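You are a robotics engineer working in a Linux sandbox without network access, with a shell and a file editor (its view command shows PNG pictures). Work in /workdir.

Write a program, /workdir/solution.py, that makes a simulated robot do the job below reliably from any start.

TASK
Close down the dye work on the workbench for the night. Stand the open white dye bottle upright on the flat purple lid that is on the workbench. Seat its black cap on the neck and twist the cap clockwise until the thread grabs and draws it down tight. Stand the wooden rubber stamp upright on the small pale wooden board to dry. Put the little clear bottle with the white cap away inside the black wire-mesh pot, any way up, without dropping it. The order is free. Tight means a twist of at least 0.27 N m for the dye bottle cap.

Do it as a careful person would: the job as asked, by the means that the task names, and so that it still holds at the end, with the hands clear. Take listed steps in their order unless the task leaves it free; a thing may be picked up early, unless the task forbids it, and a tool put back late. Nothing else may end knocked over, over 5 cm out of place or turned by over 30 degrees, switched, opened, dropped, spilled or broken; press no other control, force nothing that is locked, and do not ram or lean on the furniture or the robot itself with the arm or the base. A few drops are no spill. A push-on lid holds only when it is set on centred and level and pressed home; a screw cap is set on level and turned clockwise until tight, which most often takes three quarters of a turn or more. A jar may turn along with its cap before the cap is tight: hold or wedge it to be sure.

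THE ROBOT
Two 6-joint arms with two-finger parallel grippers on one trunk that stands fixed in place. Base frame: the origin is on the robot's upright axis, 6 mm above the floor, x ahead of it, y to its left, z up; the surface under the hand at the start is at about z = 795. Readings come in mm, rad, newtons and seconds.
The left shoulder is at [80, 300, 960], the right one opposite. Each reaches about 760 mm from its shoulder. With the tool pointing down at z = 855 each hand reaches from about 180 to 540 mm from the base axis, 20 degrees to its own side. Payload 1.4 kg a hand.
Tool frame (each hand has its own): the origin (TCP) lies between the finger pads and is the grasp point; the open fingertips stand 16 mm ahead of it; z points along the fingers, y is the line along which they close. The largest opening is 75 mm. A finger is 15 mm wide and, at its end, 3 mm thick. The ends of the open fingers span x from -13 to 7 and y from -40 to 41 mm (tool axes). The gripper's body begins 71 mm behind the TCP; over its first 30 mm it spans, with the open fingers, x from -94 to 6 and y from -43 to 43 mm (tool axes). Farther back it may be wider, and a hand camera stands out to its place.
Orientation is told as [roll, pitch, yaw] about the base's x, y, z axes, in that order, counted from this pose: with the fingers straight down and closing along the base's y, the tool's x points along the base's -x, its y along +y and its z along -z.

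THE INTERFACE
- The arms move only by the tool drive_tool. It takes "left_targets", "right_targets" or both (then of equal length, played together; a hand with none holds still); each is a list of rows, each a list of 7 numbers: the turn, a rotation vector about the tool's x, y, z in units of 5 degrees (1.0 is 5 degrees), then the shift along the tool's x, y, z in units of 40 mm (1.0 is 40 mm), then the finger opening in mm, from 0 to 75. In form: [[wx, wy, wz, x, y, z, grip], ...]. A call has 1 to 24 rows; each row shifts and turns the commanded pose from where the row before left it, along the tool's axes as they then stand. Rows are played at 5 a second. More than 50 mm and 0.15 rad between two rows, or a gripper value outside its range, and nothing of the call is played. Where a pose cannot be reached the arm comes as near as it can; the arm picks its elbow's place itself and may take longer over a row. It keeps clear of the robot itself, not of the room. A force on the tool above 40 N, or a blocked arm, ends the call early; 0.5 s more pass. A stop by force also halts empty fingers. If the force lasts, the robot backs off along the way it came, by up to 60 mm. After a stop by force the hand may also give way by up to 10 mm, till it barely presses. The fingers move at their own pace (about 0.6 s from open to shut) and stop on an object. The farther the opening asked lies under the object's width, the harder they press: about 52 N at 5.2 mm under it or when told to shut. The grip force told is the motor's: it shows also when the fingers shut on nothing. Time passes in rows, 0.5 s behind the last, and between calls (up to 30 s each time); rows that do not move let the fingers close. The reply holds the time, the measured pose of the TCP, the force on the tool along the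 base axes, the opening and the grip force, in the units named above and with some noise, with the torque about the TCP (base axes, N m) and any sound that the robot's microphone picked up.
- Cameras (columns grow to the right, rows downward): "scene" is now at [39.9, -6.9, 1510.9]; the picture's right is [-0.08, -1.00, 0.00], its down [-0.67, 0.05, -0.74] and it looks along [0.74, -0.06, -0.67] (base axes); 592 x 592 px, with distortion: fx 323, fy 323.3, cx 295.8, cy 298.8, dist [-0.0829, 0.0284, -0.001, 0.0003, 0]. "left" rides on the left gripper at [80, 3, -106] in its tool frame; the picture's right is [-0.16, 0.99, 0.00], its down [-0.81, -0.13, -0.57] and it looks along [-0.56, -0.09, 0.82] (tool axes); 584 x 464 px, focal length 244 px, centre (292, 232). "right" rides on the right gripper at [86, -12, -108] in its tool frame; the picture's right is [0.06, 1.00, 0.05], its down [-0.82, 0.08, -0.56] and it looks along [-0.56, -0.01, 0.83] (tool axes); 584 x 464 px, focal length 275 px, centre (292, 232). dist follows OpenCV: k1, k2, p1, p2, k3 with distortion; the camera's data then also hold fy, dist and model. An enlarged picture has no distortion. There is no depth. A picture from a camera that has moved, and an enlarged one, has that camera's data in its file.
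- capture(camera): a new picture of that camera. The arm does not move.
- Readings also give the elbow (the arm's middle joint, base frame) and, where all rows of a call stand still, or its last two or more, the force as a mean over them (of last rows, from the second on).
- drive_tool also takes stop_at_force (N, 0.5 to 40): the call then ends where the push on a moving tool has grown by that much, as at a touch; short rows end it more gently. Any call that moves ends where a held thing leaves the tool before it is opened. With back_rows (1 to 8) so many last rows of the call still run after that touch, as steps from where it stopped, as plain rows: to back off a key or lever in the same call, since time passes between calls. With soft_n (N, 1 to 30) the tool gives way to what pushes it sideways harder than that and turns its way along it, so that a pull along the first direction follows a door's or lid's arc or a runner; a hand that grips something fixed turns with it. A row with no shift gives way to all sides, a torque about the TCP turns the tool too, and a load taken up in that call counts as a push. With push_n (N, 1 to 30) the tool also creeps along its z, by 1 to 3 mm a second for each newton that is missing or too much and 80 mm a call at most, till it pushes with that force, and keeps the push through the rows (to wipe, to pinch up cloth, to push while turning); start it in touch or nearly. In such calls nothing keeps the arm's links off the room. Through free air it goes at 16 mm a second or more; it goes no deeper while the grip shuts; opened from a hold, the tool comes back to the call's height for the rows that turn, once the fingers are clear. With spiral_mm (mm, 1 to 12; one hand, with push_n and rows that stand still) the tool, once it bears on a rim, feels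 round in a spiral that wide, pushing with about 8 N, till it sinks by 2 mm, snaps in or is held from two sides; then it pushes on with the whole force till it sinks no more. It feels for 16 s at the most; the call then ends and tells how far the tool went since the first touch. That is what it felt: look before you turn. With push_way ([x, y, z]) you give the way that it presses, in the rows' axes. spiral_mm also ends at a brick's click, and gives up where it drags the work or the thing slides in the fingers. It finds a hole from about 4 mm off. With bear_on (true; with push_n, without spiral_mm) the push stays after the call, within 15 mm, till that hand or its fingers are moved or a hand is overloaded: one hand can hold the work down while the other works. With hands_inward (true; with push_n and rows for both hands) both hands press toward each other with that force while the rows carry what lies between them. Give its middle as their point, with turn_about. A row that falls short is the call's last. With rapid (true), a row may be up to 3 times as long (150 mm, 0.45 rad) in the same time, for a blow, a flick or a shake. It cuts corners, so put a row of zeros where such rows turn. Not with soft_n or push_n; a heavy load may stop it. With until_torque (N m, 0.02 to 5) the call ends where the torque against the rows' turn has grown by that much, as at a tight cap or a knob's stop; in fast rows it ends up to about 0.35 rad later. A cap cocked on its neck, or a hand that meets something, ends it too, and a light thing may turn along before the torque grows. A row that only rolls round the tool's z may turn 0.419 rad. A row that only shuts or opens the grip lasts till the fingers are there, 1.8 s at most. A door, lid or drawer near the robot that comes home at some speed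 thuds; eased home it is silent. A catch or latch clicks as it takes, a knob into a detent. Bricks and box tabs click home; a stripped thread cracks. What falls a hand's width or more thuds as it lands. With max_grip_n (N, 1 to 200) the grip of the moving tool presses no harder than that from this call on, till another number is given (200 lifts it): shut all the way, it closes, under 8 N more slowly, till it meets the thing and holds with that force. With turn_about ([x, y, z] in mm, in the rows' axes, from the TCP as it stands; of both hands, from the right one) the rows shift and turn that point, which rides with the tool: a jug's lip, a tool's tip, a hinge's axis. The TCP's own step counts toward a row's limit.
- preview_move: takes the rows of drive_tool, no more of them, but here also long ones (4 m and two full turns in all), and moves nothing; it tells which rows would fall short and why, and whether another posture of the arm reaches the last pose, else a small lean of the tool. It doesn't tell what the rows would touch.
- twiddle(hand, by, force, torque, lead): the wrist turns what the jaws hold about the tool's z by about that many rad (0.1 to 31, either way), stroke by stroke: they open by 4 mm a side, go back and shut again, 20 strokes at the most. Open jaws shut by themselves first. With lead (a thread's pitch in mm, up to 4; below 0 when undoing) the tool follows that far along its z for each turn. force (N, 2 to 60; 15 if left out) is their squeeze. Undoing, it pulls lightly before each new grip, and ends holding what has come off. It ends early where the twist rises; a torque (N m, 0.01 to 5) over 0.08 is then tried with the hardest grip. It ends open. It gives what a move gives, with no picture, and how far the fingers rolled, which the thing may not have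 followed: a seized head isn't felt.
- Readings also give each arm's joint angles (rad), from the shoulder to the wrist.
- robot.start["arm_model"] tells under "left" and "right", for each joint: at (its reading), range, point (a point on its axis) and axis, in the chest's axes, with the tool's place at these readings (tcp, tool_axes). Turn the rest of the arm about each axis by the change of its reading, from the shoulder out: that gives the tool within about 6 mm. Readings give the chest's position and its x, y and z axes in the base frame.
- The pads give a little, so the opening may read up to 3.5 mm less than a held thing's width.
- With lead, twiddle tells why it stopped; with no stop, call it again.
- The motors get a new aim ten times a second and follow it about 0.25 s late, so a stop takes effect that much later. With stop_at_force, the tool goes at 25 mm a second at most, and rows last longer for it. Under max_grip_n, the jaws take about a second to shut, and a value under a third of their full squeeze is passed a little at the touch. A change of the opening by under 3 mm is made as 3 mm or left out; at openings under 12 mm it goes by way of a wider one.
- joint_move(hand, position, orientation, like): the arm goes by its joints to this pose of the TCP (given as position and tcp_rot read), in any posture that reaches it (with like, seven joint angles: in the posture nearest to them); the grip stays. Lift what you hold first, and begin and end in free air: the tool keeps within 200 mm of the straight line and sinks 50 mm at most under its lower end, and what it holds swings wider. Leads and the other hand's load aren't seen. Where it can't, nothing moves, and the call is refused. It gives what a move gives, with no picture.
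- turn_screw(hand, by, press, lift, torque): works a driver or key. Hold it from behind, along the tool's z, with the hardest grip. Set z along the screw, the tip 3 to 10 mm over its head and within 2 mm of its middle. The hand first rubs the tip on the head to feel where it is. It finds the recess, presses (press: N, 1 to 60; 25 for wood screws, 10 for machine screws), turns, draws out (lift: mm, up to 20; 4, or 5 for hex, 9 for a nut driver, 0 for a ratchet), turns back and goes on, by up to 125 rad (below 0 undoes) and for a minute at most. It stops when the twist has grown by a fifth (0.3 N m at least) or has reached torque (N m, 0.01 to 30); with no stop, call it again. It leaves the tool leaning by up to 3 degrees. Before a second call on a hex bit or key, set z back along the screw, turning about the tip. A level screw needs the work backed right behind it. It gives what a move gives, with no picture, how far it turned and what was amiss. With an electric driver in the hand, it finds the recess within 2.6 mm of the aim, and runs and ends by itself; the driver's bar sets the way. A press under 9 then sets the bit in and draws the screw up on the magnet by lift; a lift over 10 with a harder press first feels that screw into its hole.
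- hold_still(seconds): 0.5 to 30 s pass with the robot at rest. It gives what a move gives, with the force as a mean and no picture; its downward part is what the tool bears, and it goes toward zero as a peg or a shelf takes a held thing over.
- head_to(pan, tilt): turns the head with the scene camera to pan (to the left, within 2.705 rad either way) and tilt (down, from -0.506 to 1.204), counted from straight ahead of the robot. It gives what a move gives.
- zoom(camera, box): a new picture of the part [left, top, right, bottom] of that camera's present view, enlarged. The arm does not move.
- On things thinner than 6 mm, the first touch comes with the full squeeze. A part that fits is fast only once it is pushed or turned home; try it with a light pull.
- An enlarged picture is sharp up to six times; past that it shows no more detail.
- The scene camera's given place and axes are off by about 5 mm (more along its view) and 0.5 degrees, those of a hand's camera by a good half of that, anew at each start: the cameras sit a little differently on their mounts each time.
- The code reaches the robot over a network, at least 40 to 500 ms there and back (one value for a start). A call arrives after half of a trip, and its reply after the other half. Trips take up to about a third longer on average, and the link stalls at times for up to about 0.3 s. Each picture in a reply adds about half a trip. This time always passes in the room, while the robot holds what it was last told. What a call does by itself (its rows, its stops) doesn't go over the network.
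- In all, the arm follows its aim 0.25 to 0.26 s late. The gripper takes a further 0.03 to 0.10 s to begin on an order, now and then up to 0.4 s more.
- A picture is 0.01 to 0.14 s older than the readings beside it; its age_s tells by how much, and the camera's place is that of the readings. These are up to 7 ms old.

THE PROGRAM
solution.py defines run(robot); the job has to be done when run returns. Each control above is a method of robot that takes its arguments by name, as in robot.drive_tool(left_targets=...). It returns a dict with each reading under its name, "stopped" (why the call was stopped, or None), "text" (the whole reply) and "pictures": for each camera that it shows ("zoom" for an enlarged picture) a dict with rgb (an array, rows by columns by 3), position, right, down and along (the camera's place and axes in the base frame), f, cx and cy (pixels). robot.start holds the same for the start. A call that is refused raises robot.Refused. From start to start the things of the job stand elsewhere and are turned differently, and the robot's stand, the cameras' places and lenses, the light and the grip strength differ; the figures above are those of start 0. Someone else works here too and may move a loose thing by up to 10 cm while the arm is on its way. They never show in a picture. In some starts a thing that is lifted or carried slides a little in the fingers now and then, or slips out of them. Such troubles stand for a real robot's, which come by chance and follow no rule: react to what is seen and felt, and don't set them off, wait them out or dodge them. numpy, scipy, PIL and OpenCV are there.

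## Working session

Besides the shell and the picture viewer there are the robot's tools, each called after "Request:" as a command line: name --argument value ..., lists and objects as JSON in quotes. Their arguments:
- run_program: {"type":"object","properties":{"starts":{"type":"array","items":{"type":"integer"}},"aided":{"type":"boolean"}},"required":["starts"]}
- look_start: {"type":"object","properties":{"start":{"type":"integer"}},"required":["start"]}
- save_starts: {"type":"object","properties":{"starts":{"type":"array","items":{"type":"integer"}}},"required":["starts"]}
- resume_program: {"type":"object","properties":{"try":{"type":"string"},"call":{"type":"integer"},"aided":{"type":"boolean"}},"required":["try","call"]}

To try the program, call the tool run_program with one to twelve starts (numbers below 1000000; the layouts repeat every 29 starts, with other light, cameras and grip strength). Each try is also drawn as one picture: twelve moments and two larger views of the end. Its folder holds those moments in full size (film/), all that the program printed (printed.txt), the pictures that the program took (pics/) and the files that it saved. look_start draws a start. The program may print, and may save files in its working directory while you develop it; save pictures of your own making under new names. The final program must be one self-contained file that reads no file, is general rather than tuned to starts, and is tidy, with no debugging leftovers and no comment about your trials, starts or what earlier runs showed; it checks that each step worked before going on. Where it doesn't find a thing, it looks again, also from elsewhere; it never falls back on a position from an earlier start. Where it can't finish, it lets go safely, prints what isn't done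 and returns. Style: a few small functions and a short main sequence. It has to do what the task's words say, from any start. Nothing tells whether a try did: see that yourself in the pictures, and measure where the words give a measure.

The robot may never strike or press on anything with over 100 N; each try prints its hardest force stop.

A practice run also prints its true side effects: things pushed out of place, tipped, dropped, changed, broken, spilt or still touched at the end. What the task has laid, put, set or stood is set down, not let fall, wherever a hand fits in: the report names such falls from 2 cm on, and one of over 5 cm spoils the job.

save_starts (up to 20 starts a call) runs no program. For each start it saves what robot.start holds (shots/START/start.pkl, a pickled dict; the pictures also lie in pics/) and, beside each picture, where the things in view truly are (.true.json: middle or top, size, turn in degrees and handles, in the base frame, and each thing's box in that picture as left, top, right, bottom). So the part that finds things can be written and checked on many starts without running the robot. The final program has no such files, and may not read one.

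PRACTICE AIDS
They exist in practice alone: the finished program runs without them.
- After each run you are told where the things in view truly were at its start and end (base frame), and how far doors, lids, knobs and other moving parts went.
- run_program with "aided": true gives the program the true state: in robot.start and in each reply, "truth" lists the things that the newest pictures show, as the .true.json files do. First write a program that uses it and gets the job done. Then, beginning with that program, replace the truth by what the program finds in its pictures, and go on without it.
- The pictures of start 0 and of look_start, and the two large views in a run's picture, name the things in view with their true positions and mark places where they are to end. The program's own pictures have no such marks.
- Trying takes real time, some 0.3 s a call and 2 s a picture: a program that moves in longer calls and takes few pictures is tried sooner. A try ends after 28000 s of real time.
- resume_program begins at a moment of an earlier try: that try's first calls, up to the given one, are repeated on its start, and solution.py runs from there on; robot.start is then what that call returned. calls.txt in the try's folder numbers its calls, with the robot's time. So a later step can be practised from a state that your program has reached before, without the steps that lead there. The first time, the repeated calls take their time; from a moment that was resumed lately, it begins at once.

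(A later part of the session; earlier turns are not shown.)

Request:
run_program --starts '[312,341,314,303,304,309,306,307]'

```text
start 312: the program ran to its end; ended at 576 s after 308 calls; force stops 0; side effects: none; picture: runs/038_start312/film.png
truly, at the start (base frame, mm): small bottle middle [549.0, -290.0, 881.0], turned -131.0 degrees; pen pot middle [82.0, -777.0, 856.0], turned 119.0 degrees; roller box lid middle [363.0, -529.0, 817.0], turned 57.0 degrees; rubber stamp middle [385.0, -352.0, 846.0], turned -148.0 degrees; test board middle [484.0, -392.0, 811.0], turned -171.0 degrees; bottle cap middle [549.0, -290.0, 952.0], turned -131.0 degrees; 19 mm leather strap middle [456.0, -573.0, 808.0], its own corners [[346.0, -643.0, 808.0], [127.0, -865.0, 808.0], [809.0, -310.0, 808.0], [537.0, -488.0, 808.0]], 100% lying open; dye roller middle [671.0, 509.0, 828.0], turned to -0.0 degrees (shut 0.0, open 360.0); roller box middle [656.0, 527.0, 823.0], turned -52.0 degrees; 19 mm leather strap middle [487.0, -587.0, 808.0], its own corners [[356.0, -673.0, 808.0], [157.0, -879.0, 808.0], [840.0, -324.0, 808.0], [828.0, -309.0, 808.0]], 100% lying open; roller box flap middle [647.0, 550.0, 837.0], turned to -0.0 degrees (shut 0.0, open 115.0); 19 mm leather strap middle [518.0, -601.0, 808.0], its own corners [[366.0, -703.0, 808.0], [187.0, -892.0, 808.0], [869.0, -336.0, 808.0], [857.0, -322.0, 808.0]], 100% lying open; 19 mm leather strap middle [638.0, 601.0, 708.0], its own corners [[538.0, 727.0, 495.0], [523.0, 715.0, 495.0], [731.0, 481.0, 492.0], [746.0, 494.0, 492.0]], 45% lying open
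truly, at the end (base frame, mm): small bottle middle [87.0, -780.0, 885.0], turned 140.0 degrees; pen pot middle [82.0, -777.0, 856.0], turned 119.0 degrees; dye bottle middle [366.0, -530.0, 897.0], turned 121.0 degrees; roller box lid middle [363.0, -529.0, 817.0], turned 57.0 degrees; rubber stamp middle [485.0, -391.0, 855.0], turned -102.0 degrees; test board middle [484.0, -392.0, 811.0], turned -171.0 degrees
truly, parts that move: dye roller turns from 0 (shut) to 360 (open) degrees: -0 at the start, -0 to -0 on the way, -0 at the end; roller box flap turns from 0 (shut) to 115 (open) degrees: -0 at the start, -0 to -0 on the way, -0 at the end; desk fan vanes turns from 0 (shut) to 180 (open) degrees: 0 at the start, 0 to 0 on the way, 0 at the end; peg jaw turns from 0 (shut) to 27 (open) degrees: -0 at the start, -0 to -0 on the way, -0 at the end; desk fan speed dial turns from 0 (shut) to 120 (open) degrees: 0 at the start, 0 to 0 on the way, 0 at the end

start 341: the program ran to its end; ended at 591 s after 294 calls; force stops 0; side effects: none; picture: runs/038_start341/film.png
truly, at the start (base frame, mm): small bottle middle [549.0, -290.0, 881.0], turned -131.0 degrees; pen pot middle [82.0, -777.0, 856.0], turned 119.0 degrees; roller box lid middle [363.0, -529.0, 817.0], turned 57.0 degrees; rubber stamp middle [385.0, -352.0, 846.0], turned -148.0 degrees; test board middle [484.0, -392.0, 811.0], turned -171.0 degrees; bottle cap middle [549.0, -290.0, 952.0], turned -131.0 degrees; 19 mm leather strap middle [456.0, -573.0, 808.0], its own corners [[346.0, -643.0, 808.0], [127.0, -865.0, 808.0], [809.0, -310.0, 808.0], [537.0, -488.0, 808.0]], 100% lying open; 19 mm leather strap middle [487.0, -587.0, 808.0], its own corners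 [[356.0, -673.0, 808.0], [157.0, -879.0, 808.0], [840.0, -324.0, 808.0], [828.0, -309.0, 808.0]], 100% lying open; dye roller middle [671.0, 509.0, 828.0], turned to -0.0 degrees (shut 0.0, open 360.0); roller box middle [656.0, 527.0, 823.0], turned -52.0 degrees; roller box flap middle [647.0, 550.0, 837.0], turned to -0.0 degrees (shut 0.0, open 115.0); 19 mm leather strap middle [518.0, -601.0, 808.0], its own corners [[366.0, -703.0, 808.0], [187.0, -892.0, 808.0], [869.0, -336.0, 808.0], [857.0, -322.0, 808.0]], 100% lying open; 19 mm leather strap middle [638.0, 601.0, 708.0], its own corners [[538.0, 727.0, 495.0], [523.0, 715.0, 495.0], [731.0, 481.0, 492.0], [746.0, 494.0, 492.0]], 45% lying open
truly, at the end (base frame, mm): small bottle middle [84.0, -782.0, 885.0], turned 140.0 degrees; pen pot middle [82.0, -777.0, 856.0], turned 119.0 degrees; dye bottle middle [367.0, -530.0, 897.0], turned 93.0 degrees; roller box lid middle [363.0, -529.0, 817.0], turned 57.0 degrees; rubber stamp middle [484.0, -390.0, 855.0], turned -102.0 degrees; test board middle [484.0, -392.0, 811.0], turned -171.0 degrees
truly, parts that move: dye roller turns from 0 (shut) to 360 (open) degrees: -0 at the start, -0 to -0 on the way, -0 at the end; roller box flap turns from 0 (shut) to 115 (open) degrees: -0 at the start, -0 to -0 on the way, -0 at the end; desk fan vanes turns from 0 (shut) to 180 (open) degrees: 0 at the start, 0 to 0 on the way, 0 at the end; peg jaw turns from 0 (shut) to 27 (open) degrees: -0 at the start, -0 to -0 on the way, -0 at the end; desk fan speed dial turns from 0 (shut) to 120 (open) degrees: 0 at the start, 0 to 0 on the way, 0 at the end

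start 314: the program ran to its end; ended at 606 s after 367 calls; force stops 0; side effects: none; picture: runs/038_start314/film.png
truly, at the start (base frame, mm): small bottle middle [706.0, 211.0, 868.0], turned 55.0 degrees; pen pot middle [653.0, -382.0, 843.0], turned -104.0 degrees; dye bottle middle [710.0, -181.0, 865.0], turned -23.0 degrees; roller box lid middle [582.0, -73.0, 804.0], turned -30.0 degrees; rubber stamp middle [642.0, 139.0, 833.0], turned 17.0 degrees; test board middle [727.0, 30.0, 798.0], turned 14.0 degrees; dye bottle cap middle [586.0, -189.0, 801.0], turned -52.0 degrees; bottle cap middle [706.0, 211.0, 939.0], turned 55.0 degrees
truly, at the end (base frame, mm): small bottle middle [653.0, -384.0, 872.0], turned 13.0 degrees; pen pot middle [653.0, -382.0, 843.0], turned -104.0 degrees; dye bottle middle [584.0, -72.0, 885.0], turned -11.0 degrees; roller box lid middle [582.0, -73.0, 804.0], turned -30.0 degrees; rubber stamp middle [725.0, 32.0, 842.0], turned -31.0 degrees; test board middle [727.0, 30.0, 798.0], turned 14.0 degrees; dye bottle cap middle [584.0, -72.0, 951.0], turned 52.0 degrees
truly, parts that move: dye roller turns from 0 (shut) to 360 (open) degrees: -0 at the start, -0 to -0 on the way, -0 at the end; roller box flap turns from 0 (shut) to 115 (open) degrees: -0 at the start, -0 to -0 on the way, -0 at the end; peg jaw turns from 0 (shut) to 27 (open) degrees: -0 at the start, -0 to -0 on the way, -0 at the end; desk fan vanes turns from 0 (shut) to 180 (open) degrees: 0 at the start, 0 to 0 on the way, 0 at the end

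start 303: the program ran to its end; ended at 609 s after 304 calls; force stops 0; side effects: none; picture: runs/038_start303/film.png
truly, at the start (base frame, mm): small bottle middle [690.0, -204.0, 875.0], turned -134.0 degrees; pen pot middle [244.0, -738.0, 850.0], turned -175.0 degrees; roller box lid middle [511.0, -364.0, 811.0], turned -35.0 degrees; rubber stamp middle [599.0, -167.0, 840.0], turned 144.0 degrees; test board middle [664.0, -318.0, 805.0], turned 29.0 degrees; 19 mm leather strap middle [616.0, -509.0, 802.0], its own corners [[518.0, -595.0, 802.0], [336.0, -848.0, 802.0], [925.0, -195.0, 802.0], [684.0, -412.0, 802.0]], 100% lying open; bottle cap middle [690.0, -204.0, 946.0], turned -134.0 degrees; 19 mm leather strap middle [649.0, -518.0, 802.0], its own corners [[533.0, -623.0, 802.0], [368.0, -856.0, 802.0], [957.0, -203.0, 802.0], [943.0, -191.0, 802.0]], 100% lying open; 19 mm leather strap middle [682.0, -527.0, 802.0], its own corners [[548.0, -651.0, 802.0], [400.0, -865.0, 802.0], [989.0, -211.0, 802.0], [974.0, -199.0, 802.0]], 100% lying open; dye roller middle [663.0, 594.0, 822.0], turned to -0.0 degrees (shut 0.0, open 360.0); roller box middle [645.0, 609.0, 817.0], turned -43.0 degrees; roller box flap middle [633.0, 631.0, 831.0], turned to -0.0 degrees (shut 0.0, open 115.0)
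truly, at the end (base frame, mm): small bottle middle [244.0, -739.0, 879.0], turned 150.0 degrees; pen pot middle [244.0, -738.0, 850.0], turned -175.0 degrees; dye bottle middle [515.0, -366.0, 892.0], turned 120.0 degrees; roller box lid middle [511.0, -364.0, 811.0], turned -35.0 degrees; rubber stamp middle [667.0, -314.0, 849.0], turned 115.0 degrees; test board middle [664.0, -318.0, 805.0], turned 29.0 degrees; dye bottle cap middle [515.0, -366.0, 958.0], turned 106.0 degrees
truly, parts that move: dye roller turns from 0 (shut) to 360 (open) degrees: -0 at the start, -0 to -0 on the way, -0 at the end; roller box flap turns from 0 (shut) to 115 (open) degrees: -0 at the start, -0 to -0 on the way, -0 at the end; peg jaw turns from 0 (shut) to 27 (open) degrees: -0 at the start, -0 to -0 on the way, -0 at the end; peg jaw turns from 0 (shut) to 27 (open) degrees: -0 at the start, -0 to -0 on the way, -0 at the end; peg jaw turns from 0 (shut) to 27 (open) degrees: -0 at the start, -0 to -0 on the way, -0 at the end; desk fan vanes turns from 0 (shut) to 180 (open) degrees: 0 at the start, 0 to 0 on the way, 0 at the end; desk fan speed dial turns from 0 (shut) to 120 (open) degrees: 0 at the start, 0 to 0 on the way, 0 at the end

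start 304: the program ran to its end; ended at 523 s after 297 calls; force stops 0; side effects: none; picture: runs/038_start304/film.png
truly, at the start (base frame, mm): small bottle middle [626.0, -239.0, 875.0], turned 44.0 degrees; pen pot middle [341.0, -718.0, 849.0], turned -128.0 degrees; dye bottle middle [470.0, -597.0, 871.0], turned -160.0 degrees; roller box lid middle [490.0, -451.0, 810.0], turned 42.0 degrees; rubber stamp middle [739.0, -163.0, 839.0], turned -97.0 degrees; test board middle [670.0, -329.0, 805.0], turned -63.0 degrees; bottle cap middle [626.0, -239.0, 946.0], turned 44.0 degrees; 19 mm leather strap middle [624.0, -506.0, 801.0], its own corners [[527.0, -595.0, 801.0], [351.0, -852.0, 801.0], [925.0, -185.0, 801.0], [689.0, -408.0, 801.0]], 100% lying open; 19 mm leather strap middle [657.0, -515.0, 801.0], its own corners [[543.0, -622.0, 801.0], [383.0, -860.0, 801.0], [958.0, -193.0, 801.0], [943.0, -181.0, 801.0]], 100% lying open; 19 mm leather strap middle [689.0, -523.0, 801.0], its own corners [[558.0, -650.0, 801.0], [416.0, -867.0, 801.0], [989.0, -200.0, 801.0], [974.0, -188.0, 801.0]], 100% lying open; roller box middle [627.0, 612.0, 816.0], turned -42.0 degrees; dye roller middle [729.0, -595.0, 821.0], turned to -0.0 degrees (shut 0.0, open 360.0); roller box middle [744.0, -578.0, 816.0], turned -134.0 degrees
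truly, at the end (base frame, mm): small bottle middle [344.0, -719.0, 879.0], turned -18.0 degrees; pen pot middle [341.0, -718.0, 849.0], turned -128.0 degrees; dye bottle middle [496.0, -455.0, 891.0], turned -151.0 degrees; roller box lid middle [490.0, -451.0, 810.0], turned 42.0 degrees; rubber stamp middle [673.0, -333.0, 848.0], turned -22.0 degrees; test board middle [670.0, -329.0, 805.0], turned -63.0 degrees; dye bottle cap middle [496.0, -455.0, 958.0], turned 118.0 degrees
truly, parts that move: dye roller turns from 0 (shut) to 360 (open) degrees: -0 at the start, -0 to -0 on the way, -0 at the end; peg jaw turns from 0 (shut) to 27 (open) degrees: -0 at the start, -0 to -0 on the way, -0 at the end; peg jaw turns from 0 (shut) to 27 (open) degrees: -0 at the start, -0 to -0 on the way, -0 at the end; roller box flap turns from 0 (shut) to 115 (open) degrees: -0 at the start, -0 to -0 on the way, -0 at the end; desk fan vanes turns from 0 (shut) to 180 (open) degrees: 0 at the start, 0 to 0 on the way, 0 at the end

start 309: the program ran to its end; ended at 527 s after 307 calls; force stops 0; side effects: none; picture: runs/038_start309/film.png
truly, at the start (base frame, mm): small bottle middle [689.0, -306.0, 880.0], turned -79.0 degrees; pen pot middle [101.0, -702.0, 855.0], turned 108.0 degrees; dye bottle middle [247.0, -723.0, 877.0], turned -110.0 degrees; roller box lid middle [410.0, -567.0, 816.0], turned -63.0 degrees; rubber stamp middle [604.0, -352.0, 845.0], turned -95.0 degrees; test board middle [556.0, -504.0, 810.0], turned -42.0 degrees; bottle cap middle [689.0, -306.0, 951.0], turned -79.0 degrees; 19 mm leather strap middle [507.0, -622.0, 807.0], its own corners [[397.0, -693.0, 807.0], [181.0, -917.0, 807.0], [857.0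, -355.0, 807.0], [587.0, -536.0, 807.0]], 100% lying open; roller box middle [695.0, 480.0, 822.0], turned -51.0 degrees; roller box flap middle [686.0, 504.0, 836.0], turned to -0.0 degrees (shut 0.0, open 115.0); 19 mm leather strap middle [538.0, -636.0, 807.0], its own corners [[408.0, -723.0, 807.0], [211.0, -931.0, 807.0], [888.0, -368.0, 807.0], [876.0, -354.0, 807.0]], 100% lying open; dye bottle cap middle [265.0, -644.0, 813.0], turned -68.0 degrees; 19 mm leather strap middle [569.0, -650.0, 807.0], its own corners [[419.0, -753.0, 807.0], [242.0, -944.0, 807.0], [918.0, -380.0, 807.0], [905.0, -366.0, 807.0]], 100% lying open; 19 mm leather strap middle [676.0, 554.0, 707.0], its own corners [[579.0, 684.0, 494.0], [565.0, 671.0, 494.0], [769.0, 434.0, 491.0], [783.0, 446.0, 492.0]], 45% lying open; sanding block middle [705.0, 619.0, 834.0], turned -45.0 degrees
truly, at the end (base frame, mm): small bottle middle [102.0, -708.0, 884.0], turned -163.0 degrees; pen pot middle [101.0, -702.0, 855.0], turned 108.0 degrees; dye bottle middle [414.0, -567.0, 897.0], turned -67.0 degrees; roller box lid middle [410.0, -567.0, 816.0], turned -63.0 degrees; rubber stamp middle [556.0, -505.0, 854.0], turned -129.0 degrees; test board middle [556.0, -504.0, 810.0], turned -42.0 degrees
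truly, parts that move: roller box flap turns from 0 (shut) to 115 (open) degrees: -0 at the start, -0 to -0 on the way, -0 at the end; dye roller turns from 0 (shut) to 360 (open) degrees: -0 at the start, -0 to -0 on the way, -0 at the end; peg jaw turns from 0 (shut) to 27 (open) degrees: -0 at the start, -0 to -0 on the way, -0 at the end; peg jaw turns from 0 (shut) to 27 (open) degrees: -0 at the start, -0 to -0 on the way, -0 at the end; peg jaw turns from 0 (shut) to 27 (open) degrees: -0 at the start, -0 to -0 on the way, -0 at the end

start 306: the program ran to its end; ended at 719 s after 367 calls; force stops 0; side effects: none; picture: runs/038_start306/film.png
truly, at the start (base frame, mm): small bottle middle [738.0, 210.0, 875.0], turned 113.0 degrees; pen pot middle [553.0, -314.0, 850.0], turned 13.0 degrees; dye bottle middle [673.0, -314.0, 872.0], turned 0.0 degrees; roller box lid middle [652.0, -144.0, 811.0], turned 78.0 degrees; rubber stamp middle [562.0, 71.0, 840.0], turned -114.0 degrees; test board middle [655.0, 50.0, 805.0], turned 27.0 degrees; dye bottle cap middle [575.0, -236.0, 808.0], turned 13.0 degrees; bottle cap middle [738.0, 210.0, 946.0], turned 113.0 degrees
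truly, at the end (base frame, mm): small bottle middle [554.0, -314.0, 879.0], turned 56.0 degrees; pen pot middle [553.0, -314.0, 850.0], turned 13.0 degrees; dye bottle middle [658.0, -146.0, 892.0], turned -22.0 degrees; roller box lid middle [652.0, -144.0, 811.0], turned 77.0 degrees; rubber stamp middle [654.0, 48.0, 849.0], turned -77.0 degrees; test board middle [655.0, 50.0, 805.0], turned 27.0 degrees; bottle cap middle [553.0, -314.0, 950.0], turned 56.0 degrees; dye bottle cap middle [658.0, -146.0, 958.0], turned -126.0 degrees
truly, parts that move: roller box flap turns from 0 (shut) to 115 (open) degrees: -0 at the start, -0 to -0 on the way, -0 at the end; dye roller turns from 0 (shut) to 360 (open) degrees: -0 at the start, -0 to -0 on the way, -0 at the end; peg jaw turns from 0 (shut) to 27 (open) degrees: -0 at the start, -0 to -0 on the way, -0 at the end; peg jaw turns from 0 (shut) to 27 (open) degrees: -0 at the start, -0 to -0 on the way, -0 at the end; peg jaw turns from 0 (shut) to 27 (open) degrees: -0 at the start, -0 to -0 on the way, -0 at the end

start 307: the program ran to its end; ended at 637 s after 368 calls; force stops 0; side effects: none; picture: runs/038_start307/film.png
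truly, at the start (base frame, mm): small bottle middle [707.0, 283.0, 878.0], turned 22.0 degrees; pen pot middle [599.0, -291.0, 853.0], turned 89.0 degrees; dye bottle middle [718.0, -200.0, 875.0], turned -90.0 degrees; roller box lid middle [600.0, -11.0, 814.0], turned 135.0 degrees; rubber stamp middle [572.0, 236.0, 843.0], turned 30.0 degrees; test board middle [674.0, 173.0, 808.0], turned 86.0 degrees; dye bottle cap middle [609.0, -199.0, 811.0], turned -40.0 degrees; bottle cap middle [707.0, 283.0, 949.0], turned 22.0 degrees
truly, at the end (base frame, mm): small bottle middle [598.0, -291.0, 882.0], turned -29.0 degrees; pen pot middle [599.0, -291.0, 853.0], turned 89.0 degrees; dye bottle middle [603.0, -8.0, 894.0], turned -35.0 degrees; roller box lid middle [599.0, -11.0, 814.0], turned 135.0 degrees; rubber stamp middle [673.0, 172.0, 852.0], turned 8.0 degrees; test board middle [674.0, 173.0, 808.0], turned 86.0 degrees; dye bottle cap middle [603.0, -8.0, 961.0], turned 179.0 degrees; bottle cap middle [598.0, -291.0, 953.0], turned -29.0 degrees
truly, parts that move: roller box flap turns from 0 (shut) to 115 (open) degrees: -0 at the start, -0 to -0 on the way, -0 at the end; dye roller turns from 0 (shut) to 360 (open) degrees: -0 at the start, -0 to -0 on the way, -0 at the end; peg jaw turns from 0 (shut) to 27 (open) degrees: -0 at the start, -0 to -0 on the way, -0 at the end
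```

```bash
cd /workdir/dev; ./rep 038; cat ../runs/038*/printed.txt; grep -h "^cal" ../runs/038*/log.txt | awk '{print $2,$3}' | tr '\n' ' '
```

```text
== 038_start303
sight board 0.44 [0.8 -6.4 0.6];stamp 0.58 0.52 [-0.3 7. 0. ];board 0.7 0.6 [0.1 0.3 0. ];low -0.77;dye 0.9 0.42 [4.2 -4.4 0. ];low -3.48;0.73 0.61 [-2.2 2.9 16.2];0.73 0.6 [-0.9 3.3 8.4];0.77 0.7 [-0.4 -0.9 -8.8];T(0.65 -0.56 -0.03);dye 0.89 0.56 [-1.8 3.9 0. ];lid 0.86 0.7 [0. -0.2 0. ];low 2.08;clear 0.0 71667345.97 [12.6 19.4 0. ];pot 0.19 0.49 [0.1 1.6 0. ];low -2.12;
== 038_start304
sight board 0.75 [0.4 4.6 0.9];low -0.22;dye 0.84 0.39 [-1.1 -8.4 0. ];dye 0.88 0.41 [-0.1 1.3 0. ];low 1.28;0.75 0.69 [3.4 1.6 13.4];0.75 0.68 [-0.3 2.1 5.4];0.78 0.68 [-0.4 -0.3 -9. ];T(0.9 -0.75 0.01);dye 0.92 0.48 [-1.3 -1.4 0. ];lid 0.92 0.7 [-0. 0. -0.];low -2.89;clear 0.64 0.39 [1.8 -2.2 0. ];pot 0.97 0.65 [0.8 -0.4 -0. ];low 3.33;
== 038_start306
sight board 0.57 [-1.9 -10.7 0.6];sight board 0.66 [-3.7 2.7 1.6];low 0.93;cap 0.0 250089107.97 [-27. 1.5 0. ];low -1.9;dye 1.0 0.56 [-4.1 2.2 0. ];low 0.03;0.8 0.64 [-0.2 -3.7 14.2];0.79 0.65 [2.2 -1.2 6.5];0.8 0.67 [0.2 0.2 -9.2];T(1.05 -0.95 -0.04);dye 0.99 0.47 [2.2 -2.9 0. ];lid 0.93 0.72 [-0.1 0. 0. ];low -0.31;clear 1.0 0.42 [4.7 -3.7 -0. ];low -2.03;clear 1.0 0.52 [1.5 0.4 0. ];pot 1.0 0.69 [-0.1 0.5 0. ];low 2.88;
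== 038_start307
sight board 0.64 [-5.5 -9.5 9.5];sight board 0.77 [1.8 1.4 -3. ];low -2.29;cap 0.0 0.0 [0. 0. -0.];low 2.21;dye 0.69 0.43 [-1.1 -4.4 0. ];low -4.58;0.76 0.69 [0.2 -2.7 13.5];0.73 0.72 [0.8 0.2 7.1];0.8 0.72 [-1.9 -0.8 -9.6];T(0.73 -0.55 0.02);dye 0.9 0.58 [-3.2 1.9 0. ];lid 0.84 0.78 [0. 0.2 0. ];low 1.37;clear 1.0 0.35 [6. 0.6 0. ];low 0.55;clear 1.0 0.48 [3.2 -0.1 0. ];pot 1.0 0.73 [0.2 0.3 0. ];low 3.74;
== 038_start309
sight board 0.73 [-1.2 -2.2 1.5];low -0.73;dye 0.77 0.58 [8.8 -1.3 0. ];dye 0.8 0.57 [0.1 -0.1 0. ];low -4.48;0.78 0.66 [-3. 3.2 18. ];0.74 0.69 [-0.9 0.6 6.4];0.76 0.72 [-1.1 -1. -8.8];T(0.74 -0.68 0);dye 0.9 0.45 [-4.8 -3.8 0. ];lid 0.76 0.74 [0.4 -0.5 0. ];low 3.82;clear 0.0 297142851.11 [-39.1 10.1 0. ];pot 0.0 173699414.31 [-32.2 13.6 0. ];low 0.35;
== 038_start312
sight board 0.75 [-4.8 11.7 1.5];sight board 0.76 [0.5 1.8 -0.4];low 0.67;dye 0.8 0.44 [12.6 6.2 0. ];dye 0.78 0.53 [-12.3 3.6 0. ];dye 0.78 0.4 [-1.7 -0.1 0. ];low -1.17;0.81 0.6 [2.3 7.5 18.3];0.71 0.61 [-1.2 0.6 6.9];0.83 0.65 [0.1 0.7 -9.2];T(0.77 -0.64 0.05);dye 0.76 0.42 [-4.9 -9.3 0. ];lid 0.67 0.76 [0. 0.1 0. ];dye 0.72 0.52 [-0.8 -1.1 0. ];lid 0.68 0.74 [0.1 0.1 0. ];low 1.13;clear 0.45 0.43 [-7.2 5.9 0. ];pot 0.41 0.19 [-12.4 -1.1 0. ];low 2.28;
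== 038_start314
sight board 0.53 [1. 0.3 5.8];low -3.01;cap 0.0 311944552.76 [-18.4 -0.4 0. ];low 0.39;dye 0.81 0.45 [3.5 -1. 0. ];low -3.31;0.84 0.72 [-2.7 -0. 15. ];0.78 0.72 [-1.3 1.2 6.4];0.8 0.68 [0. 0.4 -9.2];T(0.89 -0.76 -0.02);dye 0.88 0.53 [-1.2 -0.1 0. ];lid 0.77 0.77 [0.5 -0.2 0. ];low 2.0;clear 1.0 0.45 [4.5 7.5 0. ];clear 1.0 0.49 [0.6 0.1 0. ];low 0.81;clear 1.0 0.57 [-0.5 2.5 0. ];pot 1.0 0.71 [-0.3 0.1 0. ];low 5.23;
== 038_start341
sight board 0.75 [-6.5 15.9 2.4];sight board 0.79 [0.7 1.6 -1.5];low 2.01;dye 0.28 0.83 [20.4 12.2 0. ];low -2.38;0.73 0.63 [11.4 15.6 17.5];0.67 0.63 [-1.7 -0.9 4.7];0.79 0.73 [-0.4 0.2 -8.8];T(1.12 -0.98 0.03);dye 0.77 0.53 [-6.8 4. 0. ];lid 0.7 0.7 [0.1 0.4 0. ];dye 0.8 0.49 [-0.4 -0.6 0. ];lid 0.75 0.65 [0.1 0.3 0. ];low -2.52;clear 0.46 0.44 [0.8 1.5 0. ];pot 0.43 0.22 [-5.2 -0.4 0. ];low -1.22;
left 0.59 right 0.71 left 0.59 right 0.64 left 0.6 right 0.67 left 0.63 right 0.7 left 0.56 right 0.66 left 0.56 right 0.58 left 0.65 right 0.68 left 0.61 right 0.63 
```

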